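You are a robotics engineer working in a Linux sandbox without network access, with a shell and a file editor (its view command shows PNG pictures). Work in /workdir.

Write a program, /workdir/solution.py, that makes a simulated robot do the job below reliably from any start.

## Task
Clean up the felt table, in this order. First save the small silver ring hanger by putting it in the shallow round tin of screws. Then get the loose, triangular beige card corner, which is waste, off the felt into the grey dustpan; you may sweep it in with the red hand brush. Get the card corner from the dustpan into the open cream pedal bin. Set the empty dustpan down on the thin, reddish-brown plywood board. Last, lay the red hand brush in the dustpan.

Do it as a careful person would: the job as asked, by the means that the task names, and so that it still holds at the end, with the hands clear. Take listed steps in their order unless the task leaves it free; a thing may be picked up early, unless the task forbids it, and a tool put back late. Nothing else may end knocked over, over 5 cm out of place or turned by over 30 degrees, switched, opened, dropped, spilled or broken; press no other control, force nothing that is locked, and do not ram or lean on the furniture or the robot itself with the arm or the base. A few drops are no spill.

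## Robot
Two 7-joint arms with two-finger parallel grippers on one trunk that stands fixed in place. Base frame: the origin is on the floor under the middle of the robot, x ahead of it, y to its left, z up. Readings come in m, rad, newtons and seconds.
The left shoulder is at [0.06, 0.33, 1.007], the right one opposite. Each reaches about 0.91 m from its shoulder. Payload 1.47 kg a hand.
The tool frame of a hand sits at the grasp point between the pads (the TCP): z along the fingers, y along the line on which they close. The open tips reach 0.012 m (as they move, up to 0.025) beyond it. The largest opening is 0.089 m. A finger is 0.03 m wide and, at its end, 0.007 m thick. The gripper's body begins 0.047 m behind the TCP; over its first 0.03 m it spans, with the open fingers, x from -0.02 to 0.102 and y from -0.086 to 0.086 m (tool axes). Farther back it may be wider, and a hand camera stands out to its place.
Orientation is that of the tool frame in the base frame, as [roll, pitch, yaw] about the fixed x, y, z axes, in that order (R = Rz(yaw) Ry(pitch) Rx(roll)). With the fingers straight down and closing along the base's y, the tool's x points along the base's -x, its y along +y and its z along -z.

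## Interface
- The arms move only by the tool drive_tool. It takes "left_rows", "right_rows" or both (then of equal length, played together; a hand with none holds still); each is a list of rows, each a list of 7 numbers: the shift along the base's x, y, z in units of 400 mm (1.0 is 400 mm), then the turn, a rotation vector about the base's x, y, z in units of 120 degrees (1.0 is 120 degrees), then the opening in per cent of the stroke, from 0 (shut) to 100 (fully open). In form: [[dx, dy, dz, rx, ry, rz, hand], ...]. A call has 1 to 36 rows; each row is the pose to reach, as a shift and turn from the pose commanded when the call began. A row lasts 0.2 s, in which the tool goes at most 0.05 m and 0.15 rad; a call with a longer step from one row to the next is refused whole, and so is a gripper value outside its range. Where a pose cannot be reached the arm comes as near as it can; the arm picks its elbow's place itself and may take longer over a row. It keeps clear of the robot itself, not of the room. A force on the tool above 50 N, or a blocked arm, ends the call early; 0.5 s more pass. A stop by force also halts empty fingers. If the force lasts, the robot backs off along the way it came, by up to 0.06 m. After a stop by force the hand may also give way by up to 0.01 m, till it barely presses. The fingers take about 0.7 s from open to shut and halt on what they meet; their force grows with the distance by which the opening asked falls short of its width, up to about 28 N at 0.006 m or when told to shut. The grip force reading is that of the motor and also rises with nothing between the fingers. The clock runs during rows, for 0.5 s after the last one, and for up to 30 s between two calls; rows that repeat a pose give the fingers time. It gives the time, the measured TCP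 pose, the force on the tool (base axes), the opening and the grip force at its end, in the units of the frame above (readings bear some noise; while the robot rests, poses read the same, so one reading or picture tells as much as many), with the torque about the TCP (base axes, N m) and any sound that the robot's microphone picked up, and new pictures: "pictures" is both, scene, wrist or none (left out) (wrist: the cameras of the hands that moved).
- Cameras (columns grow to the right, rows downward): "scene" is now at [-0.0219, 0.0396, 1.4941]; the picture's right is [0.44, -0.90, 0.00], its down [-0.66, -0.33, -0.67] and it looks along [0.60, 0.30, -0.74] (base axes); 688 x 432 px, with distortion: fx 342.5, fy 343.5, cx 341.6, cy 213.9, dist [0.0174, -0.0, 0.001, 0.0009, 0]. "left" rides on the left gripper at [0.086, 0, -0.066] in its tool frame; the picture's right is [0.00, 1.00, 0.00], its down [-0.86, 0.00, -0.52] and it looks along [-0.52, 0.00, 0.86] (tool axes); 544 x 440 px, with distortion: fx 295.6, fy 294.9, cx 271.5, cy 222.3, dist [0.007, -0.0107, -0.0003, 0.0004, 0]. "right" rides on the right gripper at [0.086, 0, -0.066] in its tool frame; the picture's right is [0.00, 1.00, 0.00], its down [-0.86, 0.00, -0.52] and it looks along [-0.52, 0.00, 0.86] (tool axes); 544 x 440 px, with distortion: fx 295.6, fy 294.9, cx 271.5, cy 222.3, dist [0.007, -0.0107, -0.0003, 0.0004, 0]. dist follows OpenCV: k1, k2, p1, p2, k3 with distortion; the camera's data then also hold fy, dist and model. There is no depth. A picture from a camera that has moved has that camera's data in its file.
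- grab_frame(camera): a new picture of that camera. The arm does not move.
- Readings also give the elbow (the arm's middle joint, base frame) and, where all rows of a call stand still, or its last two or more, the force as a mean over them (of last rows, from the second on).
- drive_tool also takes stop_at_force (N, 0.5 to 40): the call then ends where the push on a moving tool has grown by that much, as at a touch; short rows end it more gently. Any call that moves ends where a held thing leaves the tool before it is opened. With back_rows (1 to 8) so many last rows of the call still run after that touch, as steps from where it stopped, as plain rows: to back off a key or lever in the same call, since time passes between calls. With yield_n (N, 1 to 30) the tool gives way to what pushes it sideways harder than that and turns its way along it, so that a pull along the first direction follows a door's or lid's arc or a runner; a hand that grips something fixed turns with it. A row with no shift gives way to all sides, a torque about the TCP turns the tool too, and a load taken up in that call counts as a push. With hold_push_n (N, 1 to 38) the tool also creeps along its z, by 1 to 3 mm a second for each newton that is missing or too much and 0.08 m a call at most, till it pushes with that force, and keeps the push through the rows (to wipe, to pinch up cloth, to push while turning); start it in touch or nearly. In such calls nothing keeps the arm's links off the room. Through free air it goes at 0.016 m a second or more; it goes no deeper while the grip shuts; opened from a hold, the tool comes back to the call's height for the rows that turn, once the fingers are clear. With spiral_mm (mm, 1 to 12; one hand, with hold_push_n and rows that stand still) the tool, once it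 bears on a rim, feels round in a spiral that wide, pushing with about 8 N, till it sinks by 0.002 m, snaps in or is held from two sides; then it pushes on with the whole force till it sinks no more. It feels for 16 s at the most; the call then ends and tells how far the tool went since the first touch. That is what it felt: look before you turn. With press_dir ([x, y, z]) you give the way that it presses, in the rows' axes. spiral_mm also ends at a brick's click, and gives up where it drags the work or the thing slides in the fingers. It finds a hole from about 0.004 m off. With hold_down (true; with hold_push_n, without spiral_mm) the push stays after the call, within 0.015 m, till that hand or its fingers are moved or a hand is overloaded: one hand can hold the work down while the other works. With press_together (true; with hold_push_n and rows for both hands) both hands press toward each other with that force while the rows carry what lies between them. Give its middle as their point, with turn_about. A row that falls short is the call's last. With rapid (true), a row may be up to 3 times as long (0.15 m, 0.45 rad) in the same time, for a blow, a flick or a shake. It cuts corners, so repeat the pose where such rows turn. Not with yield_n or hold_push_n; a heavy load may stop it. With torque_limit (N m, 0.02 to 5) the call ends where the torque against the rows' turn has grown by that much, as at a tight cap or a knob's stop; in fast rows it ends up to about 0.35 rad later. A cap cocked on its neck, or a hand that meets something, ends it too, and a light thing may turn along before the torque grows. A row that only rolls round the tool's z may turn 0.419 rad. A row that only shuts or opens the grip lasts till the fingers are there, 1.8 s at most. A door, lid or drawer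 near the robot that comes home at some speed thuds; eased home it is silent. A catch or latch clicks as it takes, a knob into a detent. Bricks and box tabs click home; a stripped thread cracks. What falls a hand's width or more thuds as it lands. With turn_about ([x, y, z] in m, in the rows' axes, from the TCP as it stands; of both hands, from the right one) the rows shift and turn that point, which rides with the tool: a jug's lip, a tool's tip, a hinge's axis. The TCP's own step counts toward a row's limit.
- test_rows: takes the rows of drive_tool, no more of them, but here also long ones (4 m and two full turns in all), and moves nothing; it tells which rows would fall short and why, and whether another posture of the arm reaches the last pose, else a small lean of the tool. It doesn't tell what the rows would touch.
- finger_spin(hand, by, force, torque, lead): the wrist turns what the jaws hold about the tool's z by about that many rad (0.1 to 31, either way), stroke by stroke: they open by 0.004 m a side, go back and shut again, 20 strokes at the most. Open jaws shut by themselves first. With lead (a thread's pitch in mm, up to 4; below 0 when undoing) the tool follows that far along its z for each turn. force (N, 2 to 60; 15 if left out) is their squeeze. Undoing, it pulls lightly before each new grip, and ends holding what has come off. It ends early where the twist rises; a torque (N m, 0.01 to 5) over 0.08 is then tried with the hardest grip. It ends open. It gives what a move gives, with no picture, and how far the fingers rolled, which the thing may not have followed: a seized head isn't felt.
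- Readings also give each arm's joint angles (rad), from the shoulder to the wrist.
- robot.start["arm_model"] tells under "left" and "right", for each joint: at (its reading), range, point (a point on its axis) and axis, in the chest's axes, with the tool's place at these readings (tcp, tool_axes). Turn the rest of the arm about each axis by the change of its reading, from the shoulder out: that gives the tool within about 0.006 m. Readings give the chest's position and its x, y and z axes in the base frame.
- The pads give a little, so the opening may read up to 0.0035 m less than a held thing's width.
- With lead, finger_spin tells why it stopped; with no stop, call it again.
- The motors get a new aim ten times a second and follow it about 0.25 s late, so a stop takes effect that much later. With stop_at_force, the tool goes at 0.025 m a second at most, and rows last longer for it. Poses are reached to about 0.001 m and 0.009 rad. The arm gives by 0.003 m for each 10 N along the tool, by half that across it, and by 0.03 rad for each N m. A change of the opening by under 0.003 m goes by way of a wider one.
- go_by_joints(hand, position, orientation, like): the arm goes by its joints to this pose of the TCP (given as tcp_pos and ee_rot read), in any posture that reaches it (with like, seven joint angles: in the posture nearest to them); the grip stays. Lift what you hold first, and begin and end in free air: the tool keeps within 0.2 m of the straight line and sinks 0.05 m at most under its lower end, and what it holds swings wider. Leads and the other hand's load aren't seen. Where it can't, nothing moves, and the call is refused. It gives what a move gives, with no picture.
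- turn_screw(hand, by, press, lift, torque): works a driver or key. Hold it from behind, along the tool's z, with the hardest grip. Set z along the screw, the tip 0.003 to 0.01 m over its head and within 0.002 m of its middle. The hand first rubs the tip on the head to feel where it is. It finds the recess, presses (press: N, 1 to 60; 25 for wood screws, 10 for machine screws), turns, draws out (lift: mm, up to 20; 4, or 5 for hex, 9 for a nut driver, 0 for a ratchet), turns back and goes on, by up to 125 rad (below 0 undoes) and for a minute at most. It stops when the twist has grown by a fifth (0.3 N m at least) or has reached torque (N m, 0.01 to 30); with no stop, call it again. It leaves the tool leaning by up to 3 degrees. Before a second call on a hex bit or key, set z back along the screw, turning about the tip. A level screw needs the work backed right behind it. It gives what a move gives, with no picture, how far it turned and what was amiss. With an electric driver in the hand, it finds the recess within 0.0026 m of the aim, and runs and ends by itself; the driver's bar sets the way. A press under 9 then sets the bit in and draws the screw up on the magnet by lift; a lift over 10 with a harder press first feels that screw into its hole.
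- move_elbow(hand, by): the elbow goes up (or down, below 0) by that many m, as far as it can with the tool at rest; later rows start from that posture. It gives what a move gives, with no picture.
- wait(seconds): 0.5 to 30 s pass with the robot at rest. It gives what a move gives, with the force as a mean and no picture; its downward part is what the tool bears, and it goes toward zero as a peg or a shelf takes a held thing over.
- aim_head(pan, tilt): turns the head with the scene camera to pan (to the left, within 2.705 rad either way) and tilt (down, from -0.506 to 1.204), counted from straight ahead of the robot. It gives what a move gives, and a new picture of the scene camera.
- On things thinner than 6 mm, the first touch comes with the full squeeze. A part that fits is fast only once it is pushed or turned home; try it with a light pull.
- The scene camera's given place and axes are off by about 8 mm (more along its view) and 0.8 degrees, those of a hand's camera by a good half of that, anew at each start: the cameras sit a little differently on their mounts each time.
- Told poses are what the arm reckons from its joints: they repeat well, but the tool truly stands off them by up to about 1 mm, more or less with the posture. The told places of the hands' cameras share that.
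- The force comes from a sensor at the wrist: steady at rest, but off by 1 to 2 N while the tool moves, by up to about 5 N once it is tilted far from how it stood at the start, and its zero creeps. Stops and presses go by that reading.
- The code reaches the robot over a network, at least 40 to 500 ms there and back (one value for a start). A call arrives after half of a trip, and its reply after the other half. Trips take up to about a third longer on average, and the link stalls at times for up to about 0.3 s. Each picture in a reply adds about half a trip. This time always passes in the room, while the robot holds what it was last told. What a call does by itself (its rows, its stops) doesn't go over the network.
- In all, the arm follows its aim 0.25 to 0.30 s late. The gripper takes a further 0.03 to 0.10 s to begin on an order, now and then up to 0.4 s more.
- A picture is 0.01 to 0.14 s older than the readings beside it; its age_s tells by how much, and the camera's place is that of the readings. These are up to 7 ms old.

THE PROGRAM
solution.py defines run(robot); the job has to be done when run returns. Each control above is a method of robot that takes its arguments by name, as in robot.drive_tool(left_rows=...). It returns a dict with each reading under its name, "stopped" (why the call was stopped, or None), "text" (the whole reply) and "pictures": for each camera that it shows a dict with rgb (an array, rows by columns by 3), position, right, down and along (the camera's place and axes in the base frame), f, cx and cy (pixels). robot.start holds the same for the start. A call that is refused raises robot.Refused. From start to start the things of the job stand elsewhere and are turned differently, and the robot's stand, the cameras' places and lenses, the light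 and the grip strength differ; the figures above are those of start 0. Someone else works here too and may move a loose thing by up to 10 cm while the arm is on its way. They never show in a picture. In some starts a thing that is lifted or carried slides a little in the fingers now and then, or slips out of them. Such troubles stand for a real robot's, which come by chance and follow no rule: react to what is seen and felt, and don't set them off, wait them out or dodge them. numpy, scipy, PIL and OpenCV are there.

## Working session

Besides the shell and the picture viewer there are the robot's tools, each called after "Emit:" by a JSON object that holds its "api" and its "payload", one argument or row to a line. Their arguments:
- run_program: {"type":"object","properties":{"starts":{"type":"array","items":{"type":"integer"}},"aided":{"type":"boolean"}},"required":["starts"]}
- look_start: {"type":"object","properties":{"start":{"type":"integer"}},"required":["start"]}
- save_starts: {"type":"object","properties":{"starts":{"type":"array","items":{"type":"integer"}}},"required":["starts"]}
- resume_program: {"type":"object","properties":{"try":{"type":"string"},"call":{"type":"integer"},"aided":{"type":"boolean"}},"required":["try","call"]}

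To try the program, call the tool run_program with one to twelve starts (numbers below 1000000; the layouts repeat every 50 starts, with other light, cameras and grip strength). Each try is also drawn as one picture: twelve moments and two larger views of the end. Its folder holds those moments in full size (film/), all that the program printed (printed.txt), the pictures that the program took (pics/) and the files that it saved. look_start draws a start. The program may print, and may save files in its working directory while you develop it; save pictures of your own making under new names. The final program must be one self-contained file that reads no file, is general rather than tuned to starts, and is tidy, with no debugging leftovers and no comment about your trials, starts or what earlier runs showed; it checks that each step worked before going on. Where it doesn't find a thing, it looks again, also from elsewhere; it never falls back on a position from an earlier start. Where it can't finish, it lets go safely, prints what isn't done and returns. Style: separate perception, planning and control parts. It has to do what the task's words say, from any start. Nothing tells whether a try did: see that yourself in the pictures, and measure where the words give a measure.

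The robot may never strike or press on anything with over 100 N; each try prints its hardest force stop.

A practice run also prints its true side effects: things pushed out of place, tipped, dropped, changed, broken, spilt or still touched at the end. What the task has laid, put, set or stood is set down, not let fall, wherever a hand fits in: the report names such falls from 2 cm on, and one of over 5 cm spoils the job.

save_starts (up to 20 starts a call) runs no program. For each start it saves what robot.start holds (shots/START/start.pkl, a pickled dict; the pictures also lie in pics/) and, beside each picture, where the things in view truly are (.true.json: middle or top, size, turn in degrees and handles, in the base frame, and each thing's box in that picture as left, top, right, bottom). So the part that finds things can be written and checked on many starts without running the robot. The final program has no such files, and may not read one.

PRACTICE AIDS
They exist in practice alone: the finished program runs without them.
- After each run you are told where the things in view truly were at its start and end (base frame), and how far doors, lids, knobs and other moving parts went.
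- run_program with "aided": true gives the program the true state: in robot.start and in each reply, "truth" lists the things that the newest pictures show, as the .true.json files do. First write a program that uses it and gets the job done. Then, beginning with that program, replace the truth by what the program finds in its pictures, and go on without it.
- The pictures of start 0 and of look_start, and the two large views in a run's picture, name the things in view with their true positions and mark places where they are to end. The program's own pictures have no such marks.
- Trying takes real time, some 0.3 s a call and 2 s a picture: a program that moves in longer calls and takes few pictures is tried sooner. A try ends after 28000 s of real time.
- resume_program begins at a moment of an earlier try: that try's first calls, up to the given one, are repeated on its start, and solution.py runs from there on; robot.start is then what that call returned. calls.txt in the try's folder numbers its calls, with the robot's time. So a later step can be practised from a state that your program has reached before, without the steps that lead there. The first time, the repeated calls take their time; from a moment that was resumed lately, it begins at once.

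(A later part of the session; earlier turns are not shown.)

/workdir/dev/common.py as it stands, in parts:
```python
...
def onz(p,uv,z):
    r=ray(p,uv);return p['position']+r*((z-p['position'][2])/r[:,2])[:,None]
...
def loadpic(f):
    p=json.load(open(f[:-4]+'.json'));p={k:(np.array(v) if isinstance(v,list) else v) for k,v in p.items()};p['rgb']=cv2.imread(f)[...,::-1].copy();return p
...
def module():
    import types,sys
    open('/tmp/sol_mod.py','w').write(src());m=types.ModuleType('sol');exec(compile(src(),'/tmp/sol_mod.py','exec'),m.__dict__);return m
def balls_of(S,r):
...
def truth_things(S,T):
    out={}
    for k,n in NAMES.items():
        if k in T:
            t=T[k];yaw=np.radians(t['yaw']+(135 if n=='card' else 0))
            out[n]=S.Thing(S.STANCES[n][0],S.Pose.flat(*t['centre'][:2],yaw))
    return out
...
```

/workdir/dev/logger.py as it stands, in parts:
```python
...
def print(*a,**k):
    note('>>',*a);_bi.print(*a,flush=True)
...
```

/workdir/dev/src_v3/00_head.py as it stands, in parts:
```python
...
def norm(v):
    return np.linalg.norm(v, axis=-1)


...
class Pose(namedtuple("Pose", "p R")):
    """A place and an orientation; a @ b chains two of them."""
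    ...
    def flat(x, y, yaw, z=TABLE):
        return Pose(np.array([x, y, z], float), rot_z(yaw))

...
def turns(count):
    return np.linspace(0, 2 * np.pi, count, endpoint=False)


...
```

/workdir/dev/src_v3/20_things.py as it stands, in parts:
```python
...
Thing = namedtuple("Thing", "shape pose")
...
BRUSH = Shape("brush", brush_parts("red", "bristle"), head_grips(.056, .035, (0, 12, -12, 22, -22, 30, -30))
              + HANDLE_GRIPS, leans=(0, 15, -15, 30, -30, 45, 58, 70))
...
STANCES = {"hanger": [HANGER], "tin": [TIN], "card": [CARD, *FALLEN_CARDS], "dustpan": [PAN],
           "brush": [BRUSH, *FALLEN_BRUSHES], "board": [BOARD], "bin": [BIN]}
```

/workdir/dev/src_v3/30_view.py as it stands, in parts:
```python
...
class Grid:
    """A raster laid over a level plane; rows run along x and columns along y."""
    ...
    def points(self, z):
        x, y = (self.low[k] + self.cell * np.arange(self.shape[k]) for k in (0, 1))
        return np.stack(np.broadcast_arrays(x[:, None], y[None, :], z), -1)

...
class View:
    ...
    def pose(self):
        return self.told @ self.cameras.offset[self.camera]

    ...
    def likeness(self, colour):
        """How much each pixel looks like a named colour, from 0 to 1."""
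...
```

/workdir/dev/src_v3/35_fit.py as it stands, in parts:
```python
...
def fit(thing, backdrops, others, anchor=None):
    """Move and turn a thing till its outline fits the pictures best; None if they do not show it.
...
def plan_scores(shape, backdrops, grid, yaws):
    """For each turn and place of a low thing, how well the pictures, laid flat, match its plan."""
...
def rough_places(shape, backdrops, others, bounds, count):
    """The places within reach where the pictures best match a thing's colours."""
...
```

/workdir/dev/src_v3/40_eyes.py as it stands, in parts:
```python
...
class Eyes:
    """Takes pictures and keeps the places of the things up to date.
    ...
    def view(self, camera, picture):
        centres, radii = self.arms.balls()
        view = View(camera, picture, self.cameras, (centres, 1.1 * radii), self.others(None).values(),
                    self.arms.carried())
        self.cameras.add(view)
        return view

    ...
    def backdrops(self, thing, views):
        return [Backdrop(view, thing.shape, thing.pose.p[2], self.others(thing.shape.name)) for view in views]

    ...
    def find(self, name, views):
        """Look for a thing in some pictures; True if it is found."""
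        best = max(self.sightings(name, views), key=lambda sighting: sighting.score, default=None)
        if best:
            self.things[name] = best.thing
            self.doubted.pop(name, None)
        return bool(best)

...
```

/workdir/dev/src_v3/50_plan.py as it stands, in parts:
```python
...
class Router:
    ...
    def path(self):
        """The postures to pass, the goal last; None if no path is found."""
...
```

```bash
cd /workdir/dev; sed -n 1,94p src/40_eyes.py; ls src; cat replay.py | head -50
```

```text
# ======================================================================================
# Perception: keeping track of the table
# ======================================================================================

# The least fill, clear and seen with which a sighting counts.
LEAST = {"bin": (.80, .00, .35), "dustpan": (.80, .65, .45), "board": (.78, .58, .30), "card": (.70, .76, .60),
         "tin": (.73, .78, .70), "brush": (.62, .45, .45), "hanger": (.62, .88, .80)}
# How much less is needed of a thing that is seen about where it is known to be.
LENIENCY = np.array([.10, .22, .22])


def middle_of(thing):
    return thing.pose.place(thing.shape.middle)


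def shows_well(view, thing):
    """Whether a camera is near enough to a thing, and looks down on it steeply enough."""
    ray = view.pose.p - thing.pose.p
    return norm(ray) < 35 * thing.shape.radius and ray[2] > 0.55 * norm(ray)


class Eyes:
    """Takes pictures and keeps the places of the things up to date.

    A thing is doubted while its place is only a guess; the doubt tells how far off that may be.
    """

    CELLS = Grid(*TABLE_GRID, 0.02)
    NUDGE, ANYWHERE = 0.13, 3.0

    def __init__(self, arms):
        self.arms, self.cameras = arms, Cameras()
        self.things, self.doubted, self.missed = {}, {}, []
        self.front, self.walls, self.lid_seen = None, [], False
        self.seen, self.bare = np.zeros((2, *self.CELLS.shape), bool)

    def knows(self, name):
        return name in self.things and name not in self.doubted

    def expect(self, shape, pose):
        """Note where a thing should have come to rest."""
        x, y, _ = pose.place(shape.middle) - rot_z(pose.yaw) @ shape.middle
        self.things[shape.name] = resting(shape, x, y, pose.yaw, self.others(shape.name))
        self.doubted[shape.name] = self.NUDGE + 0.6 * max(0, pose.p[2] - TABLE)

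    def whereabouts(self, name):
        """A point on the table, and the distance from it within which the whole of a thing lies."""
        if name not in self.things:
            return np.array([0.6, 0.3, TABLE]), self.ANYWHERE
        thing = self.things[name]
        return np.append(middle_of(thing)[:2], TABLE), self.doubted.get(name, self.NUDGE) + thing.shape.radius

    def others(self, name):
        """The things that lie on the table, as far as is known, all but one."""
        held = self.arms.load and self.arms.load.shape.name
        return {key: thing for key, thing in self.things.items()
                if key not in (name, held) and self.doubted.get(key) != self.ANYWHERE}

    def obstacles(self):
        """The things to keep clear of; till the bin has been in full view, its lid may stand on any side."""
        if self.lid_seen or "bin" not in self.things:
            return self.things
        place = self.things["bin"].pose.p
        return {**self.things, **{yaw: Thing(BIN, Pose(place, rot_z(yaw))) for yaw in turns(8)}}

    def view(self, camera, picture):
        centres, radii = self.arms.balls()
        view = View(camera, picture, self.cameras, (centres, 1.1 * radii), self.others(None).values(),
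                    self.arms.carried())
        self.cameras.add(view)
        return view

    def start_views(self):
        return [self.view(camera, picture) for camera, picture in self.arms.robot.start["pictures"].items()]

    def from_hand(self, hand):
        return self.view(hand, self.arms.call("grab_frame", camera=hand)["pictures"][hand])

    def from_head(self, point):
        ray = point - HEAD
        tilt = np.clip(np.arctan2(-ray[2], norm(ray[:2])), -0.5, 1.2)
        reply = self.arms.call("aim_head", pan=float(bearing(ray)), tilt=float(tilt))
        return self.view("scene", reply["pictures"]["scene"])

    def backdrops(self, thing, views):
        return [Backdrop(view, thing.shape, thing.pose.p[2], self.others(thing.shape.name)) for view in views]

    def share_seen(self, name, views):
        thing = self.things[name]
        return max(share_in_sight(backdrop, thing) for backdrop in self.backdrops(thing, views))

    def counts(self, sighting):
00_head.py
10_arm.py
20_things.py
30_view.py
35_fit.py
40_eyes.py
50_plan.py
55_goals.py
60_control.py
70_job.py
"replay.py RUN: feeds the logged replies of a run to the present source, as long as the kinds of calls agree"
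import sys,os;sys.path.insert(0,'/workdir/dev')
from common import *; from logs import entries
class Diverged(BaseException): pass
def replies(run):
    out=[];pics=[e['file'] for e in entries(run)]
    with open(f'/workdir/runs/{run}/replies.pkl','rb') as f:
        for _ in range(5000):
            try: out.append(pickle.load(f))
            except EOFError: break
    for c,a,r in out:
        for p in ((r or {}).get('pictures') or {}).values(): p['file']=pics.pop(0)
    return out
class Robot:
    class Refused(Exception): pass
    def __init__(s,run,stop=10**9): s.R=replies(run);s.k=0;s.stop=stop;s.start=s.full(s.R[0][2])
    def full(s,r):
        for p in (r.get('pictures') or {}).values(): p['rgb']=cv2.imread(p['file'])[...,::-1].copy()
        return r
    def __getattr__(s,name):
        def f(**a):
            s.k+=1
            if s.k>=min(len(s.R),s.stop) or s.R[s.k][0]!=name: raise Diverged(s.k,name)
            if s.R[s.k][2] is None: raise s.Refused('as logged')
            return s.full(s.R[s.k][2])
        return f
def replay(run,stop=10**9,log=False):
    "the module and the job as they stand when call number `stop` is asked for"
    import types
    text=src()+(open('/workdir/dev/logger.py').read() if log else '');open('/tmp/sol_mod.py','w').write(text);S=types.ModuleType('sol');exec(compile(text,'/tmp/sol_mod.py','exec'),S.__dict__)
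    os.makedirs('/tmp/rp',exist_ok=True);os.chdir('/tmp/rp');robot=Robot(run,stop);job=S.Job(robot)
    try: job.do()
    except Diverged as e: print('stopped at',e.args)
    except S.Trouble as e: print('TROUBLE',e)
    return S,job
if __name__=='__main__': replay(sys.argv[1],log=True)
```

```bash
cd /workdir/dev; cat src/35_fit.py | sed -n 1,300p; cat /workdir/runs/059_start481/pics/154_left.json; for r in 023_start31 029_start81 035_start131 037_start231; do echo $r; tail -2 ../runs/$r/printed.txt | cut -c1-200; done
```

```text
# ======================================================================================
# Perception: finding things by their outlines and colours
# ======================================================================================

# fill: the share of the outline that has the right colours; clear: the share of its surroundings
# that shows what should lie beneath; seen: the share of the thing that the best picture shows.
Sighting = namedtuple("Sighting", "thing score fill clear seen")

TABLE_GRID = ((0.1, -1.2), (1.2, 1.2))


def covers(thing, low, high, point):
    local = thing.pose.local(point)[:2]
    return bool((local > low).all() and (local < high).all())


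def level_at(point, things):
    """The height of what a thing at this point rests on."""
    if "dustpan" in things and covers(things["dustpan"], *PAN_BODY, point):
        return things["dustpan"].pose.p[2] + PAN_FLOOR
    if "board" in things and covers(things["board"], -BOARD_HALF, BOARD_HALF, point):
        return TABLE + BOARD_TOP
    return TABLE


def resting(shape, x, y, yaw, others):
    """A thing at a place on the table, at the height of what lies there."""
    if shape.name in ("board", "bin"):
        return Thing(shape, Pose.flat(x, y, yaw))
    return Thing(shape, Pose.flat(x, y, yaw, level_at(Pose.flat(x, y, yaw).place(shape.middle), others)))


class Backdrop:
    """What one picture would show without a certain thing, and where that thing would be hidden."""

    def __init__(self, view, shape, level, others):
        above = level + shape.highs[:, 2].max() / 3
        self.view, self.open = view, view.free & ~view.shadow(others.values(), above)
        self.match = view.likeness("felt")
        parts = [Part(pose.place(part.points), part.colour) for other, pose in others.values() for part in other.parts]
        for points, colour in parts:
            if points[:, 2].max() <= above + 0.004:
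                area = np.zeros(view.size, np.uint8)
                paint(area, view.outline(view.pose.local(points)), 1)
                self.match = np.maximum(self.match, area * view.likeness(colour.split()[0]))
        if shape is HANGER:
            self.match = self.match * (1 - view.likeness("mirror"))

    def evidence(self, colour):
        """How much each pixel speaks for a colour rather than for the backdrop, from -1 to 1."""
        if colour.endswith(" or shade"):
            return np.maximum(self.evidence(colour.split()[0]), 0)
        like = self.view.likeness(colour)
        return (like - np.maximum(self.match, 1 - like)) * self.open


class Window:
    """The part of a picture round a thing, scaled to suit the thing's size."""

    def __init__(self, backdrop, thing):
        self.backdrop, self.view, self.camera, self.shape = backdrop, backdrop.view, backdrop.view.pose, thing.shape
        radius, middle = self.shape.radius, thing.pose.place(self.shape.middle)
        self.rim = np.clip(0.3 * radius, 0.008, 0.02)
        low, high = self.shape.lows.min(0) - 0.03, self.shape.highs.max(0) + 0.03
        bounds = drum((0.24, 0), (0.24, high[2])) if self.shape is BIN else box(*np.ravel((low, high), "F"))
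        span = self.view.outline(self.camera.local(thing.pose.place(bounds)))
        limits = np.array(self.view.size[::-1]) - 1
        self.low, high = np.clip([span.min(0), span.max(0)] if span is not None else np.zeros((2, 2)), 0, limits)
        self.depth = max(self.camera.local(middle)[2], 0.1)
        self.scale = min(self.depth / self.view.focal[0] / max(radius / 70, 0.0006), 3.0)
        self.size = tuple(((high - self.low) * self.scale).astype(int) + 1)
        self.colours = sorted({part.colour for part in self.shape.parts})
        self.evidence = [self.cut(backdrop.evidence(colour)) for colour in self.colours]

    def cut(self, image):
        image = np.asarray(image, np.float32)
        to_image = np.column_stack([np.eye(2) / self.scale, self.low])
        return cv2.warpAffine(blur(image, 0.4 / self.scale) if self.scale < 0.7 else image, to_image, self.size,
                              flags=cv2.INTER_LINEAR | cv2.WARP_INVERSE_MAP)

    def labels(self, pose):
        """For each pixel, which of the thing's colours it would show: 1, 2, ..., or 0 for none."""
        seen_from = self.camera.inverse() @ pose
        labels = np.zeros(self.size[::-1], np.uint8)
        for k in np.argsort(-norm(seen_from.place(self.shape.lows + self.shape.highs) + seen_from.p)):
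            points, colour = self.shape.parts[k]
            outline = self.view.outline(seen_from.place(points))
            if outline is not None:
                paint(labels, (outline - self.low) * self.scale, 1 + self.colours.index(colour))
        return labels

    def score(self, pose):
        """The evidence for a pose, in pixels of the picture."""
        labels = self.labels(pose)
        return sum(evidence[labels == k + 1].sum() for k, evidence in enumerate(self.evidence)) / self.scale ** 2

    def tally(self, pose):
        """The pixels in sight within the outline and how many fit, and the same for a rim round it."""
        labels, in_sight = self.labels(pose), self.cut(self.backdrop.open) > 0.5
        fitting = 0.0
        for k, colour in enumerate(self.colours):
            fits = self.cut(self.view.likeness(colour)) if colour == "dark" else (self.evidence[k] + 1) / 2
            fitting += fits[(labels == k + 1) & in_sight].sum()
        if "red" in self.colours:  # Without any red, bristles may as well be scraps of cardboard.
            fitting = min(fitting, 12 * self.cut(self.view.likeness("red"))[(labels > 0) & in_sight].sum())
        rim = self.rim * self.view.focal[0] / self.depth * self.scale
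        away = cv2.distanceTransform((labels == 0).astype(np.uint8), cv2.DIST_L2, 3)
        around = (away > 0.3 * rim) & (away < 1.3 * rim) & in_sight
        clear = self.cut(self.backdrop.match)[around].sum()
        return np.array([np.count_nonzero(labels * in_sight), fitting, around.sum(), clear]) / self.scale ** 2


class EdgeWindow:
    """A close picture of a large thing, judged by its edges; the thing may seem a little larger or smaller."""

    OFFSETS = np.linspace(-0.012, 0.012, 25)
    SIZES = np.array([0.97, 0.985, 1.0, 1.015])
    BREADTH = 20

    def __init__(self, backdrop, thing):
        self.backdrop, self.view, self.camera = backdrop, backdrop.view, backdrop.view.pose
        edges, middle = thing.shape.edges, thing.shape.edges.mean((0, 1))
        self.edges = middle + (edges - middle) * self.SIZES[:, None, None, None]
        self.lengthwise = abs(edges[:, 1] - edges[:, 0]).argmax(1) == 0
        self.field = np.dstack([*self.view.edges, np.ones(self.view.size)]).astype(np.float32)
        self.field *= grow(backdrop.open, -2)[..., None]

    def responses(self, pose):
        """For each size and edge, the pixels in sight and how many lie on a like edge at each sideways offset."""
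        ends = (self.camera.inverse() @ pose).place(self.edges.reshape(-1, 2, 3))
        first, last = self.view.pixels(ends[:, 0]), self.view.pixels(ends[:, 1])
        length = norm(last - first) * (ends[..., 2].min(1) > 0.06)
        nx, ny = unit((last - first)[:, ::-1] * (1, -1) + 1e-6).T
        sideways = np.stack([nx, ny], 1) * self.view.focal[0] / np.maximum(ends[..., 2].mean(1), 0.06)[:, None]
        spots = np.linspace(first, last, 14)[1:-1, :, None] + sideways[:, None] * self.OFFSETS[:, None]
        spots = spots.reshape(12, -1, 2).astype(np.float32)
        found = cv2.remap(self.field, spots, None, cv2.INTER_LINEAR).mean(0).reshape(len(ends), -1, 3)
        alike = found[..., 0] * (ny * ny - nx * nx)[:, None] + found[..., 1] * (2 * nx * ny)[:, None]
        return ((length * found[:, len(self.OFFSETS) // 2, 2]).reshape(len(self.SIZES), -1),
                (length[:, None] * np.maximum(alike, 0)).reshape(len(self.SIZES), -1, len(self.OFFSETS)))

    def scores(self, alike):
        return self.BREADTH * (alike * (1 - abs(self.OFFSETS) / 0.012)).max(-1).sum(-1)

    def score(self, pose):
        return self.scores(self.responses(pose)[1]).max()

    def tally(self, pose):
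        """As for a window; of the edges along and across the thing, those that fit worse count."""
        in_sight, alike = self.responses(pose)
        size = self.scores(alike).argmax()
        in_sight, met = in_sight[size], alike[size][:, abs(self.OFFSETS) < 0.0025].max(1)
        fill = min((met[kind].sum() + 10) / (in_sight[kind].sum() + 15) for kind in (self.lengthwise, ~self.lengthwise))
        return self.BREADTH * in_sight.sum() * np.array([1, fill, 1, 1])


def by_edges(shape, view):
    return view.close and shape is BIN or view.camera != "scene" and shape is PAN


def share_in_sight(backdrop, thing):
    shape = thing.shape
    points = shape.edges.mean(1) if by_edges(shape, backdrop.view) else 0.8 * shape.skin + 0.2 * shape.middle
    return float(backdrop.view.sample(backdrop.open, thing.pose.place(points)[None]).mean())


def fit(thing, backdrops, others, anchor=None):
    """Move and turn a thing till its outline fits the pictures best; None if they do not show it.

    Where the pictures leave it open, the thing keeps to the anchor, its last known pose.
    """
    shape, level = thing.shape, thing.pose.p[2]
    if max(share_in_sight(backdrop, thing) for backdrop in backdrops) < 0.1:
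        return None
    windows = [(EdgeWindow if by_edges(shape, backdrop.view) else Window)(backdrop, thing) for backdrop in backdrops]
    arm = 0.6 * norm(shape.corners[:, :2]).max()
    area = sum(window.tally(thing.pose)[0] for window in windows)

    def score(state):
        pose = Pose.flat(state[0], state[1], state[2] / arm, level)
        off = [*(pose.p - anchor.p)[:2], arm * wrap(pose.yaw - anchor.yaw)] if anchor else 0
        return sum(window.score(pose) for window in windows) - area * np.minimum(np.abs(off), 0.03).sum()

    state, axes = np.array([*thing.pose.p[:2], thing.pose.yaw * arm]), rot_z(thing.pose.yaw).T
    if shape is TIN or shape is BIN and all(window.view.close for window in windows):
        axes = axes[:2]
    elif shape is BIN and thing.pose is not anchor:
        state = climb(score, state, 0.012, axes[:2])
        state = max((state + (0, 0, yaw * arm) for yaw in wrap(turns(60))), key=score)
    elif shape is PAN and any(by_edges(shape, window.view) for window in windows):
        state = max((state + step @ axes[:2] for step in product(np.linspace(-0.024, 0.024, 7), repeat=2)), key=score)
    state = climb(score, state, min(0.012, 0.25 * shape.radius), axes)
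    found = resting(shape, state[0], state[1], state[2] / arm, others)
    inside, fitting, around, clear = sum(window.tally(found.pose) for window in windows)
    seen = max(share_in_sight(window.backdrop, found) for window in windows)
    return Sighting(found, score(state), fitting / max(inside, 20), clear / max(around, 20), seen)


def climb(score, state, step, axes):
    """A local maximum, found by trial steps that shrink."""
    best = score(state)
    for _ in range(60):
        before = state
        for axis in axes:
            for trial in (state + step * axis, state - step * axis):
                value = score(trial)
                if value > best:
                    best, state = value, trial
                    break
        if state is before:
            step /= 2
            if step < 0.0003:
                break
        elif score(2 * state - before) > best:
            state = 2 * state - before
            best = score(state)
    return state


def plan_scores(shape, backdrops, grid, yaws):
    """For each turn and place of a low thing, how well the pictures, laid flat, match its plan."""
    half = int(norm(shape.corners[:, :2]).max() / grid.cell) + 10
    layers = {}
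    for part, low, high in zip(shape.parts, shape.lows[:, 2], shape.highs[:, 2]):
        if part.colour != "dark":
            layers.setdefault((part.colour, round((0.8 * low + 0.2 * high) / 0.02) * 0.02), []).append(part)
    maps = {(colour, z): flat_map(backdrops, [b.evidence(colour) for b in backdrops], grid.points(TABLE + z))
            for colour, z in layers}
    clutter = flat_map(backdrops, [(1 - b.match) * b.open for b in backdrops], grid.points(TABLE))
    clutter_weight = 0.7 if shape.radius > 0.1 else 2.0
    scores = np.zeros((len(yaws), *grid.shape), np.float32)
    for score, yaw in zip(scores, yaws):
        whole = np.zeros((2 * half + 1,) * 2, bool)
        for key, parts in layers.items():
            plan = np.zeros(whole.shape, np.uint8)
            for part in parts:
                paint(plan, (part.points @ rot_z(yaw).T)[:, 1::-1] / grid.cell + half, 1)
            score += correlate(maps[key], plan)
            whole |= plan > 0
        rim = grow(whole, 8 if shape.radius < 0.1 else 5) & ~grow(whole, 3)
        score -= correlate(clutter, rim * clutter_weight * whole.sum() / rim.sum())
    return scores


def bin_scores(backdrops, grid):
    """For each place of the bin, how much of its wall the pictures show there."""
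    score = np.zeros(grid.shape)
    for backdrop in backdrops:
        cream = backdrop.evidence("cream")
        for outward, height in product(ring(1, 0, 12), (0.06, 0.14, 0.22, 0.3)):
            points = grid.points(TABLE + height) + 0.12 * outward
            ray = backdrop.view.pose.p - points
            score += backdrop.view.sample(cream, points) * np.maximum(ray @ outward, 0) / norm(ray) ** 3
    return score[None]


def rough_places(shape, backdrops, others, bounds, count):
    """The places within reach where the pictures best match a thing's colours."""
    backdrops = [backdrop for backdrop in backdrops if not (backdrop.view.close and len(shape.edges))]
    if not backdrops:
        return
    grid = Grid(*bounds, np.clip(shape.radius / 14, 0.002, 0.012))
    yaws = turns(1 if shape is TIN else 12 if shape.radius < 0.03 else 24)
    scores = bin_scores(backdrops, grid) if shape is BIN else plan_scores(shape, backdrops, grid, yaws)
    reach = np.minimum(*(norm(grid.points(TABLE) - shoulder) for shoulder in SHOULDER.values()))
    best = scores.max(0) * (reach < (1.1 if shape.name in ("brush", "board") else 0.93))
    for _ in range(count):
        row, col = np.unravel_index(best.argmax(), best.shape)
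        if best[row, col] <= 0:
            return
        yield resting(shape, *grid.point(row, col, TABLE)[:2], yaws[scores[:, row, col].argmax()], others)
        cv2.circle(best, (int(col), int(row)), int(np.clip(shape.radius, 0.03, 0.08) / grid.cell), 0, -1)


def correlate(image, kernel):
    return cv2.filter2D(image, -1, kernel.astype(np.float32), borderType=cv2.BORDER_CONSTANT)


def flat_map(backdrops, images, points):
    """The mean of some pictures' values at a raster of points; the nearer pictures count more."""
    total, weight = 0.0, 0.05
    for backdrop, image in zip(backdrops, images):
        near = 1 / np.maximum(norm(points - backdrop.view.pose.p), 0.3) ** 2
        total = total + near * backdrop.view.sample(image, points)
        weight = weight + near * backdrop.view.sample(backdrop.open, points)
    return (total / weight).astype(np.float32)


def hanger_in_tin(view, tin):
    """How well the hanger's outline matches the edges within the tin in a close picture, up to 1."""
    cell, half = 0.0007, 30
    points = Grid(tin.pose.p - TIN_RADIUS, tin.pose.p + TIN_RADIUS, cell).points(tin.pose.p[2] + 0.005)
    off_middle = norm((points - tin.pose.p)[..., :2])
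    inside = (off_middle < TIN_RADIUS - 0.006) * (view.sample(grow(view.free, -2), points) > 0.99)
    edges = [field * inside for field in edge_field(view.sample(view.colour[0], points), 0.012)]
    best = 0.0
    for yaw, pitch in product(turns(36), (0, 0.4, 0.8)):
        plan = np.zeros((2 * half + 1,) * 2, np.uint8)
{"position": [0.5633, 0.7144, 1.2775], "right": [0.9953, 0.0009, -0.0969], "down": [0.0128, -0.9924, 0.1225], "along": [-0.0961, -0.1231, -0.9877], "f": 295.6, "cx": 271.5, "cy": 222.3, "fy": 294.9, "dist": [0.007, -0.0107, -0.0003, 0.0004, 0], "model": "radial", "age_s": 0.121}023_start31
Trying again: something has moved.
The table is cleaned up.
029_start81
The table is cleaned up.
035_start131
The table is cleaned up.
037_start231
relay brush direct 4.4 None 1s
The table is cleaned up.
```

```bash
cd /workdir/dev; sed -n 175,260p src/40_eyes.py; grep -n "class View" -A60 src/30_view.py | head -120
```

```text
        if vessel == "tin":
            return norm(view.pose.p - thing.pose.p) < 0.4 and hanger_in_tin(view, thing) > 0.41
        return card_in_bin(view, thing) > 6e-4

    def map_room(self, views):
        """Note the table's edge, the frame at its end, and where the felt is bare."""
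        things = self.others(None)
        self.front = self.front or table_front(views, things)
        frame = "bin" in things and find_frame(views, things, self.front)
        if frame and (not self.walls or -0.04 < frame.offset - self.walls[0].offset < 0):
            self.walls = [frame]
        for view in views:
            shown = self.shows(view, 1.3, things)
            self.seen |= shown
            self.bare[shown] = view.sample(grow(view.felt, -2), self.CELLS.points(TABLE))[shown] > 0.9

    def shows(self, view, farthest, things):
        """The cells of the table that a picture shows between some things, from no farther than a distance."""
        points = self.CELLS.points(TABLE)
        in_sight = grow(view.free & ~view.shadow(things.values(), TABLE + 0.012), -3)
        return (view.sample(in_sight, points) > 0.99) & (norm(points - view.pose.p) < farthest)

    def table_cells(self, margin=0.0):
        """The cells of the table on which a thing may lie within reach, a margin off the bin and the frame."""
        points = self.CELLS.points(TABLE + 0.01)
        across, edge = self.front
        cells = np.minimum(*(norm(points - shoulder) for shoulder in SHOULDER.values())) < 1.0
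        cells &= (points @ across > edge) & (norm(points - self.things["bin"].pose.p) > BIN_RADIUS + margin / 2)
        for wall in self.walls:
            cells &= points @ wall.normal < wall.offset - margin
        return cells

    def blind_spots(self):
        """The larger patches of the table that no picture has shown yet."""
        return grow(grow(self.table_cells() & ~self.seen, -1), 1)
71:class View:
72-    """One picture without its lens distortion, the camera's place, and what the robot leaves in sight."""
73-
74-    NEAR = 0.03
75-
76-    def __init__(self, camera, picture, cameras, robot_balls, things=(), carried=()):
77-        self.camera, self.cameras = camera, cameras
78-        axes = np.stack([picture[k] for k in ("right", "down", "along")], 1)
79-        self.told = Pose(np.array(picture["position"]), Rotation.from_matrix(axes).as_matrix())
80-        self.focal = np.array([picture["f"], picture.get("fy", picture["f"])])
81-        self.centre = np.array([picture["cx"], picture["cy"]])
82-        self.size = picture["rgb"].shape[:2]
83-        lens = np.vstack([np.column_stack([np.diag(self.focal), self.centre]), UP])
84-        dist = np.array(picture.get("dist", np.zeros(5)), float)
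85-        self.rgb, framed = (cv2.undistort(np.ascontiguousarray(image), lens, dist)
86-                            for image in (picture["rgb"], np.ones(self.size, np.float32)))
87-        self.free = grow(framed > 0.99, -1) & ~self.cover(*robot_balls) & ~self.shadow(carried, 0, 0.008)
88-        self.close = self.told.p[2] < TABLE + 0.33 or any(
89-            shape is BIN and norm((pose.p - self.told.p)[:2]) < 0.28 for shape, pose in things)
90-        self.colour = self.against_felt(self.free & ~self.shadow(things, 0))
91-        self.likenesses = {}
92-
93-    @property
94-    def pose(self):
95-        return self.told @ self.cameras.offset[self.camera]
96-
97-    def pixels(self, local):
98-        """Pixels of points given in the camera's frame; those behind it lie far outside."""
99-        return np.clip(local[..., :2] / np.maximum(local[..., 2:], 1e-4), -50, 50) * self.focal + self.centre
100-
101-    def project(self, points):
102-        return self.pixels(self.pose.local(points))
103-
104-    def outline(self, local):
105-        """The pixels that span a convex body given in the camera's frame; None if it lies behind."""
106-        ahead = local[:, 2] > self.NEAR
107-        if ahead.all():
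108-            return self.pixels(local)
109-        if not ahead.any():
110-            return None
111-        front, back = local[ahead][:, None], local[~ahead][None]
112-        cuts = front + (back - front) * (front[..., 2:] - self.NEAR) / (front[..., 2:] - back[..., 2:])
113-        return self.pixels(np.vstack([local[ahead], cuts.reshape(-1, 3)]))
114-
115-    def on_plane(self, pixels, z):
116-        flat = (np.asarray(pixels, float) - self.centre) / self.focal
117-        return meet_plane(self.pose, np.column_stack([flat, np.ones(len(flat))]), z)
118-
119-    def cover(self, centres, radii):
120-        """The mask of the pixels that balls cover."""
121-        mask = np.zeros(self.size, np.uint8)
122-        for centre, radius in zip(self.pose.local(centres), radii):
123-            if norm(centre) > 1.2 * radius:
124-                side = unit(np.cross(centre, [0.01, 1.0, 0.0]))
125-                axes = np.stack([side, np.cross(unit(centre), side), unit(centre)])
126-                wide = radius / np.sqrt(1 - (radius / norm(centre)) ** 2)
127-                paint(mask, self.outline(centre + ring(wide, 0, 12) @ axes), 1)
128-        return mask > 0
129-
130-    def shadow(self, things, above, margin=0.005):
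131-        """The mask of the pixels taken up by those parts of some things that reach above a height."""
```

```bash
cd /workdir/dev; cat > t481.py <<'E'
import sys,glob; sys.path.insert(0,'/workdir/dev')
from common import *
S=module();d='/workdir/runs/059_start481/pics/'
_,T=load(31);things=truth_things(S,T)
things['dustpan']=S.Thing(S.PAN,S.Pose.flat(0.877,0.457,np.radians(177),S.TABLE+S.BOARD_TOP));things.pop('card');things.pop('hanger')
class A:
    load=None
    def carried(s): return []
    def balls(s): return s.b
a=A();eyes=S.Eyes(a);eyes.things=dict(things)
p=loadpic(d+'154_left.png');C,R=balls_of(S,{'pictures':{'left':p}});a.b=(C,R/1.1)
v=eyes.view('left',p);print('close',v.close, onz(p,[(170,115),(368,140)],0.86))
others=eyes.others('brush')
for shape in S.STANCES['brush']:
    bd=eyes.backdrops(S.Thing(shape,S.Pose.flat(0,0,0)),[v])
    for st in S.rough_places(shape,bd,others,S.TABLE_GRID,4):
        s=S.fit(st,bd,others)
        print(st.pose.p.round(3),round(st.pose.yaw,2),s and (s.thing.pose.p.round(3),round(s.thing.pose.yaw,2),np.round(s[1:],2)))
print(eyes.find('brush',[v]))
im=np.hstack([v.rgb[...,::-1]]+[cv2.cvtColor((255*x).astype(np.uint8),cv2.COLOR_GRAY2BGR) for x in (v.likeness('red'),bd[0].open*1.0,bd[0].match)])
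cv2.imwrite('/tmp/t.png',im)
E
python3 t481.py; sed -n 115,160p src/20_things.py; sed -n 135,215p src/30_view.py
```

```text
close True [[0.37846724 0.81354752 0.86      ]
 [0.65237156 0.77532411 0.86      ]]
[ 0.624 -0.502  0.8  ] 1.57 None
[ 0.511 -0.625  0.8  ] 1.57 None
[ 0.501 -0.502  0.8  ] 1.57 None
[ 0.747 -0.399  0.8  ] 0.0 None
[0.644 1.152 0.8  ] 3.14 None
[ 0.48  -1.108  0.8  ] 2.88 None
[0.572 1.142 0.8  ] 3.14 None
[0.716 1.162 0.8  ] 3.14 None
[0.531 1.142 0.8  ] 0.0 None
[0.408 1.152 0.8  ] 0.0 None
[ 0.603 -1.159  0.8  ] -0.79 None
[ 0.747 -0.224  0.8  ] -0.79 None
[0.511 0.804 0.8  ] -0.26 (array([0.512, 0.797, 0.8  ]), np.float64(-0.22), array([1.71135e+03, 6.70000e-01, 5.70000e-01, 1.00000e+00]))
[0.583 0.794 0.8  ] -0.26 (array([0.511, 0.797, 0.8  ]), np.float64(-0.22), array([1.70575e+03, 6.70000e-01, 6.10000e-01, 1.00000e+00]))
[0.902 0.917 0.8  ] 3.14 (array([0.858, 0.914, 0.8  ]), np.float64(-3.03), array([2.8874e+02, 1.0000e-02, 0.0000e+00, 7.8000e-01]))
[ 0.583 -0.398  0.8  ] 0.0 None
False
def head_grips(z, width, rolls=(0,)):
    places = ((.035, 0), (.075, .2), (.003, .25), (.105, .6), (.125, 1.0))
    return [Grip((x, 0, z), width, cost, rolls) for x, cost in places]


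def brush_parts(head, bristles):
    return [Part(box(-.017, .138, -.017, .017, .046, .063), head),
            Part(bar((.005, .049, .069), (-.135, .057, .076), .022), "red"),
            Part(box(-.012, .14, -.018, .018, 0, .046), bristles)]


BRUSH = Shape("brush", brush_parts("red", "bristle"), head_grips(.056, .035, (0, 12, -12, 22, -22, 30, -30))
              + HANDLE_GRIPS, leans=(0, 15, -15, 30, -30, 45, 58, 70))
FALLEN_BRUSHES = [
    *(BRUSH.tipped(rot_x(side * np.pi / 2), head_grips(.0315, .06) + HANDLE_GRIPS) for side in (1, -1)),
    Shape("brush", brush_parts("red or shade", "tufts"), leans=BRUSH.leans).tipped(
        rot_x(np.pi) @ rot_y(-0.05), head_grips(.035, .03) + HANDLE_GRIPS)]

BOARD_HALF = np.array([.195, .145])
BOARD_TOP = 0.004
BOARD = Shape("board", [Part(box(-.195, .195, -.145, .145, 0, BOARD_TOP), "wood")])

BIN_RADIUS, BIN_HEIGHT, LID_MIDDLE = 0.125, 0.345, np.array([0, .143, .474])


class BinShape(Shape):
    """The open bin: its y axis points to the upright lid."""

    def distance(self, points):
        """The distance from its wall, lid and fittings, with room for a misjudged lid."""
        share = np.clip(points[..., 2] / BIN_HEIGHT, 0, 1)
        wall = np.hypot(norm(points[..., :2]) - (.112 + .006 * share), points[..., 2] - share * BIN_HEIGHT)
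        from_lid = points - LID_MIDDLE
        lid = np.hypot(np.maximum(norm(from_lid[..., ::2]) - BIN_RADIUS, 0), from_lid[..., 1])
        fittings = box_distance(points[..., None, :], self.lows[3:], self.highs[3:]) - (.022, .018, .005)
        return np.minimum.reduce([wall - .011, lid - .022, fittings.min(-1)])


BIN = BinShape("bin", [
    Part(drum((.119, .022), (.12, .34)), "cream"),
    Part(drum((BIN_RADIUS, .34), (BIN_RADIUS, BIN_HEIGHT)), "dark"),
    Part(drum((.123, -.008), (.123, .008)) @ rot_x(np.radians(86)).T + LID_MIDDLE, "cream"),
    Part(box(-.028, .028, .121, .138, .328, .35), "dark"),
    Part(box(-.024, .024, .148, .16, .598, .616), "dark"),
    Part(box(-.04, .04, -.18, -.11, .01, .046), "dark"),
], lines=[np.resize(ring(.121, BIN_HEIGHT), (29, 3))])
                points = pose.place(part.points)
                if points[:, 2].max() > above:
                    swollen = part.points + margin * np.sign(part.points - part.points.mean(0))
                    paint(mask, self.outline(self.pose.local(pose.place(swollen))), 1)
        return mask > 0

    def sample(self, image, points):
        """The values of an image at a raster of points, and zero where these are out of sight."""
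        uv = self.project(points).astype(np.float32)
        return cv2.remap(np.asarray(image, np.float32), uv[..., 0], uv[..., 1], cv2.INTER_LINEAR)

    def against_felt(self, bare):
        """Logarithms of brightness, red over green and green over blue, all taken from the felt's."""
        r, g, b = np.moveaxis(np.log(blur(self.rgb, 0.6) + 5), 2, 0)
        colour = np.stack([(r + 2 * g + b) / 4, blur(r - g, 0.7), blur(g - b, 0.7)])
        rows, cols = (a.ravel() for a in np.mgrid[0:self.size[0]:6, 0:self.size[1]:6])
        spots = self.on_plane(np.stack([cols, rows], 1), TABLE)
        near = bare[rows, cols] & (spots[:, 0] > 0.15) & (norm(spots[:, :2]) < 1.2)
        values = colour[:, rows, cols].T
        usual, leeway = self.cameras.felt.get(self.camera, np.array([np.log(52), 0.03, 0.03])), 0.07
        if self.camera not in self.cameras.felt:
            leeway = 0.22
        values = values[near & (abs(values[:, 1:] - usual[1:]).max(1) < leeway) & (abs(values[:, 0] - usual[0]) < 0.8)]
        if len(values) >= 80:
            darkest = values[values[:, 0] <= np.percentile(values[:, 0], 40)]
            off = abs(values - np.median(darkest, 0)) / (0.5, 0.06, 0.06)
            usual = np.median(values[off.max(1) <= max(1, off.max(1).min())], 0)
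            self.cameras.felt.setdefault(self.camera, usual)
        return colour - usual.astype(np.float32)[:, None, None]

    def likeness(self, colour):
        """How much each pixel looks like a named colour, from 0 to 1."""
        if colour not in self.likenesses:
            like = self.standing_out() if colour == "mirror" else self.within(colour)
            if colour in OTHER_LOOKS:
                look, weight = OTHER_LOOKS[colour]
                like = np.maximum(like, weight * self.within(look))
            self.likenesses[colour] = like
        return self.likenesses[colour]

    def within(self, colour):
        light, red, yellow = self.colour
        ramps = [np.minimum((value - a) / (b - a), (d - value) / (d - c))
                 for value, (a, b, c, d) in zip((light, red, yellow, red - yellow), COLOURS[colour])]
        glare = 0.8 * (colour in ("cream", "steel", "grey", "sheen")) * (self.rgb.min(2) > 235)
        return np.clip(np.minimum.reduce(ramps), glare, 1).astype(np.float32)

    def standing_out(self):
        """How much each pixel differs from what lies round it; a shadow on the felt does not count."""
        size = 2 * int(0.03 * self.focal[0] / max(self.pose.p[2] - TABLE, 0.12)) + 1
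        light, red = self.colour[:2]
        usual_light, usual_red = (
            (cv2.medianBlur(np.clip(128 + gain * value, 0, 255).astype(np.uint8), size) - np.float32(127.5)) / gain
            for value, gain in ((light, 50), (red, 100)))
        contrast = np.maximum(light - usual_light, (usual_light - light) * (usual_light > 0.4))
        contrast = np.maximum(contrast, 1.5 * (usual_red - red))
        return np.clip((contrast - 0.1) / 0.25, 0, 1) * np.clip((0.2 - red) / 0.08, 0, 1)

    @cached_property
    def edges(self):
        return edge_field(self.colour[0], 0.015)

    @cached_property
    def felt(self):
        """The mask of what looks like felt, with its speckles."""
        return cv2.medianBlur(self.likeness("felt"), 5) > 0.2


def meet_plane(camera, rays, z):
    world = rays @ camera.R.T
    return camera.p + world * ((z - camera.p[2]) / np.minimum(world[:, 2], -1e-3))[:, None]


class Cameras:
    """Finds how each camera truly sits, by making all pictures agree on the felt's speckles."""

    CAMERAS = ("scene", "left", "right")
    SPREAD = np.array([[.006, .006, .010, .010, .010, .010]] + [[.003, .003, .005, .005, .005, .005]] * 2)
    GRID = Grid((0.0, -1.2), (1.3, 1.2), 0.002)
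    PATCH, SEARCH = 22, 26
```

View /tmp/t.png

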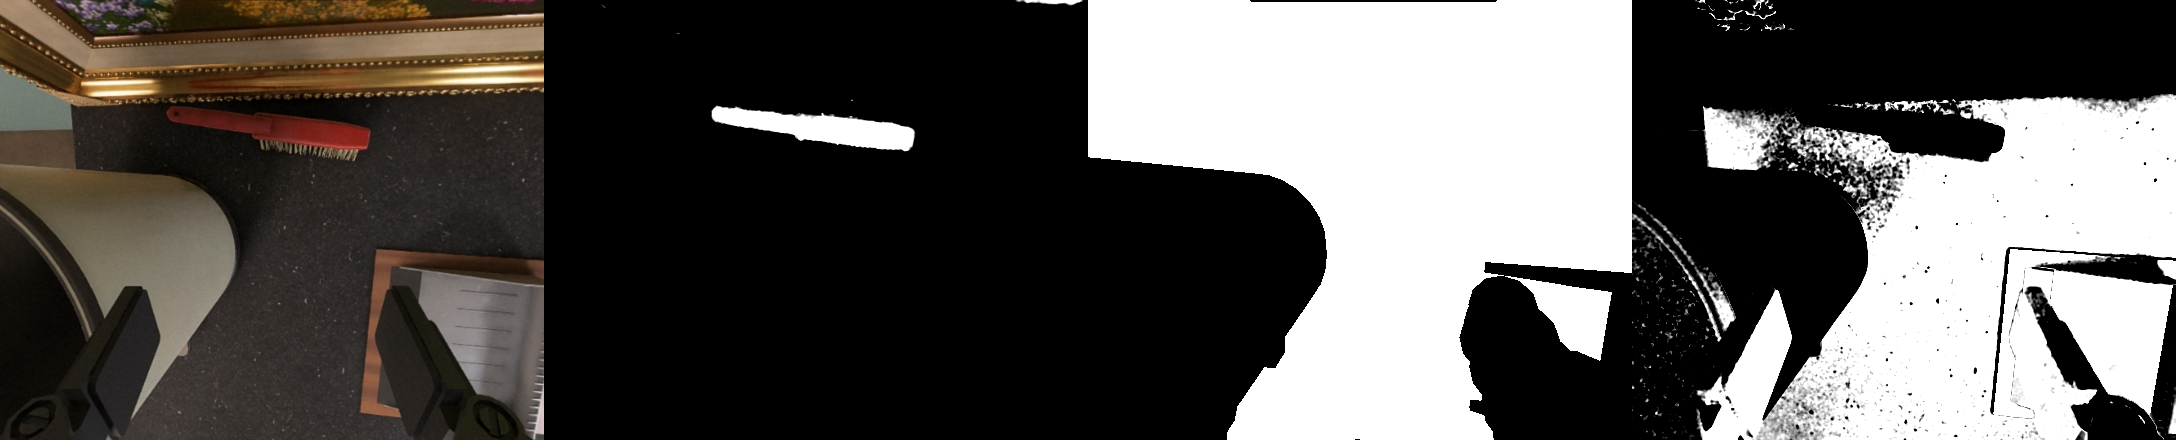

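```bash
cd /workdir/dev; cat >> t481.py <<'E'
print('---')
base=src()
import types
def variant(a,b):
    assert a in base;m=types.ModuleType('v');exec(compile(base.replace(a,b),'v','exec'),m.__dict__);return m
W='clutter_weight = 0.7 if shape.radius > 0.1 else 2.0'
for w in (0.7,0.4,0.25,0.1,0):
    V=variant(W,f'clutter_weight = {w}');shape=S.BRUSH;bd=eyes.backdrops(S.Thing(shape,S.Pose.flat(0,0,0)),[v])
    g=S.Grid(*S.TABLE_GRID,np.clip(shape.radius/14,.002,.012));sc=V.plan_scores(shape,bd,g,S.turns(24)).max(0)
    near=S.norm(g.points(.8)-(.515,.79,.8))<.03;print(w,'at brush',sc[near].max().round(1),'elsewhere',sc[S.norm(g.points(.8)-(.515,.79,.8))>.15].max().round(1))
s=S.fit(S.Thing(S.BRUSH,S.Pose.flat(.515,.79,-.15)),bd,others);print(s.thing.pose.p,s.thing.pose.yaw,s[1:])
E
python3 t481.py | sed -n '/---/,$p'; ls *.py
```

```text
---
0.7 at brush -39.4 elsewhere 0.0
0.4 at brush -24.8 elsewhere 2.9
0.25 at brush -17.5 elsewhere 6.3
0.1 at brush -10.2 elsewhere 9.8
0 at brush -5.3 elsewhere 12.2
[0.51652613 0.79507897 0.8       ] -0.1411443234347551 (np.float64(4231.354866100956), np.float64(0.8744178318099327), np.float64(0.5934368703918039), 1.0)
aided_lib.py
aided_run.py
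binexp.py
brief.py
carve.py
col0.py
colors.py
common.py
crops.py
cstat.py
data.py
dbg.py
ed.py
ends.py
exp10.py
exp11.py
exp2.py
exp3.py
exp4.py
exp5.py
exp6.py
exp7.py
exp8.py
exp9.py
final_v1.py
final_v2.py
final_v3.py
gbin.py
gen3.py
godev.py
grab_routes.py
kin0.py
logger.py
logs.py
mont.py
moves.py
ovl.py
ovl2.py
poses3.py
proof.py
pv.py
replay.py
sh2.py
show.py
skip.py
summ.py
summ2.py
t159.py
t159b.py
t46.py
t46b.py
t481.py
t75.py
t75b.py
t75c.py
tanom.py
tanom2.py
tb1.py
tbb.py
tbin.py
tbin2.py
tbin3.py
tbin4.py
tbing.py
tbinmove.py
tcal.py
tcard.py
tcard2.py
tcard3.py
tcard4.py
tcard5.py
tcnt.py
tconf.py
tdrift.py
tedge.py
tedge2.py
tfar.py
tfind.py
tfing.py
tfree.py
tgeo.py
tgeo2.py
tgrasp.py
tmap.py
topview.py
tpan.py
tplan.py
trake.py
trake2.py
trake3.py
trake4.py
trake5.py
trake6.py
trank.py
tref.py
trest.py
trev.py
troom.py
troute.py
troute2.py
tscale.py
tshow.py
tskew.py
tslide.py
tsurv.py
ttrack.py
tver.py
tview.py
tw3.py
twall.py
twall2.py
verdict.py
watchdog.py
x0.py
zero.py
```

```bash
cd /workdir/dev; cat >> t481.py <<'E'
print('===')
print([(p.colour,round(float(0.8*l+0.2*h),3)) for p,l,h in zip(S.BRUSH.parts,S.BRUSH.lows[:,2],S.BRUSH.highs[:,2])])
SK='if part.colour != "dark":'
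def both(*pairs):
    t=base
    for a,b in pairs: assert a in t;t=t.replace(a,b)
    m=types.ModuleType('v');exec(compile(t,'v','exec'),m.__dict__);return m
for label,pairs in (('red only',[(SK,'if part.colour == "red":')]),('bristle only',[(SK,'if part.colour == "bristle":')])):
  for w in (0.7,0.35,0):
    V=both(*pairs,(W,f'clutter_weight = {w}'));sc=V.plan_scores(S.BRUSH,bd,g,S.turns(24)).max(0)
    print(label,w,'at brush',sc[near].max().round(1),'elsewhere',sc[S.norm(g.points(.8)-(.515,.79,.8))>.15].max().round(1))
E
python3 t481.py | sed -n '/===/,$p'; cat tfind.py | head -40; grep -n "bristle\|tufts" src/*.py
```

```text
===
[('red', 0.049), ('red', 0.054), ('bristle', 0.009)]
red only 0.7 at brush 8.9 elsewhere 0.0
red only 0.35 at brush 25.9 elsewhere 0.0
red only 0 at brush 45.2 elsewhere 1.9
bristle only 0.7 at brush -56.6 elsewhere 11.8
bristle only 0.35 at brush -48.8 elsewhere 25.1
bristle only 0 at brush -37.6 elsewhere 43.8
from data import *
S=module();names=sys.argv[1].split(',');eps=[int(a) if a.isdigit() else a for a in sys.argv[2:]]
def err(th,tr):
    sym={'board':np.pi,'tin':1e-6}.get(th.shape.name,2*np.pi);d=(th.pose.yaw-tr.pose.yaw+sym/2)%sym-sym/2
    return np.linalg.norm((th.pose.p-tr.pose.p)[:2])*1000,np.degrees(d)
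R={n:[] for n in names}
for ep in eps:
    es=[e for e in episode(S,ep) if e['stage']=='survey'];T={n:true_thing(S,es[0],n) for n in S.STANCES};T={n:t for n,t in T.items() if t}
    for n in names:
        t0=time.time();order=['bin','dustpan','board','card','tin','brush','hanger'];others={k:T[k] for k in order[:order.index(n)] if k in T};sh=S.STANCES[n][0]
        B=[S.Backdrop(e['view'],sh,0.8,others) for e in es];out=[]
        for c in S.rough_places(sh,B,others,S.TABLE_GRID,4):
            s=S.fit(c,B,others)
            if s: out.append((*(err(s.thing,T[n]) if n in T else (999,0)),s.score,s.fill,s.clear,s.seen,*s.thing.pose.p[:2]))
        R[n].append((ep,np.array(out).reshape(-1,8),time.time()-t0))
np.set_printoptions(precision=2,suppress=True,linewidth=200)
for n in names:
    lim=150 if n in('dustpan','brush','bin','board') else 25;best=[];false=[];miss=[]
    for ep,o,t in R[n]:
        near=o[o[:,0]<lim]
        if len(near): best.append((ep,near[near[:,2].argmax()]))
        else: miss.append(ep)
        false+=[(ep,r) for r in o[o[:,0]>=lim]]
    b=abs(np.array([r for e,r in best]));print('==',n,'time %.1f'%np.mean([t for _,_,t in R[n]]),'missed',miss)
    print(' err mm',np.percentile(b[:,0],[50,90,100]),'deg',np.percentile(b[:,1],[50,90,100]),'fill',np.percentile(b[:,3],[0,10,50]),'clear',np.percentile(b[:,4],[0,10,50]))
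    for e,r in best:
        if r[0]>15 or abs(r[1])>8 and n!='hanger' or r[3]<0.7: print('  bad',e,r[:6])
    for e,r in sorted(false,key=lambda f:-f[1][3]-f[1][4])[:3]: print('  false',e,r)
src/20_things.py:120:def brush_parts(head, bristles):
src/20_things.py:123:            Part(box(-.012, .14, -.018, .018, 0, .046), bristles)]
src/20_things.py:126:BRUSH = Shape("brush", brush_parts("red", "bristle"), head_grips(.056, .035, (0, 12, -12, 22, -22, 30, -30))
src/20_things.py:130:    Shape("brush", brush_parts("red or shade", "tufts"), leans=BRUSH.leans).tipped(
src/30_view.py:51:    "bristle": ((-.5, .1, 8, 9), (-.03, .01, .15, .3), (.07, .13, .36, .45), (-9, -8, -.09, -.04)),
src/30_view.py:54:COLOURS["tufts"] = COLOURS["bristle"]
src/30_view.py:56:OTHER_LOOKS = {"wood": ("sheen", 1.0), "card": ("pale", 0.74), "tufts": ("red", 0.6)}
src/35_fit.py:106:        if "red" in self.colours:  # Without any red, bristles may as well be scraps of cardboard.
src/35_fit.py:350:        bristles = grow(view.sample(view.likeness("red"), points) > 0.6, 12)
src/35_fit.py:351:        gold |= grow(grow(seen, -1), 1) & ~bristles
```

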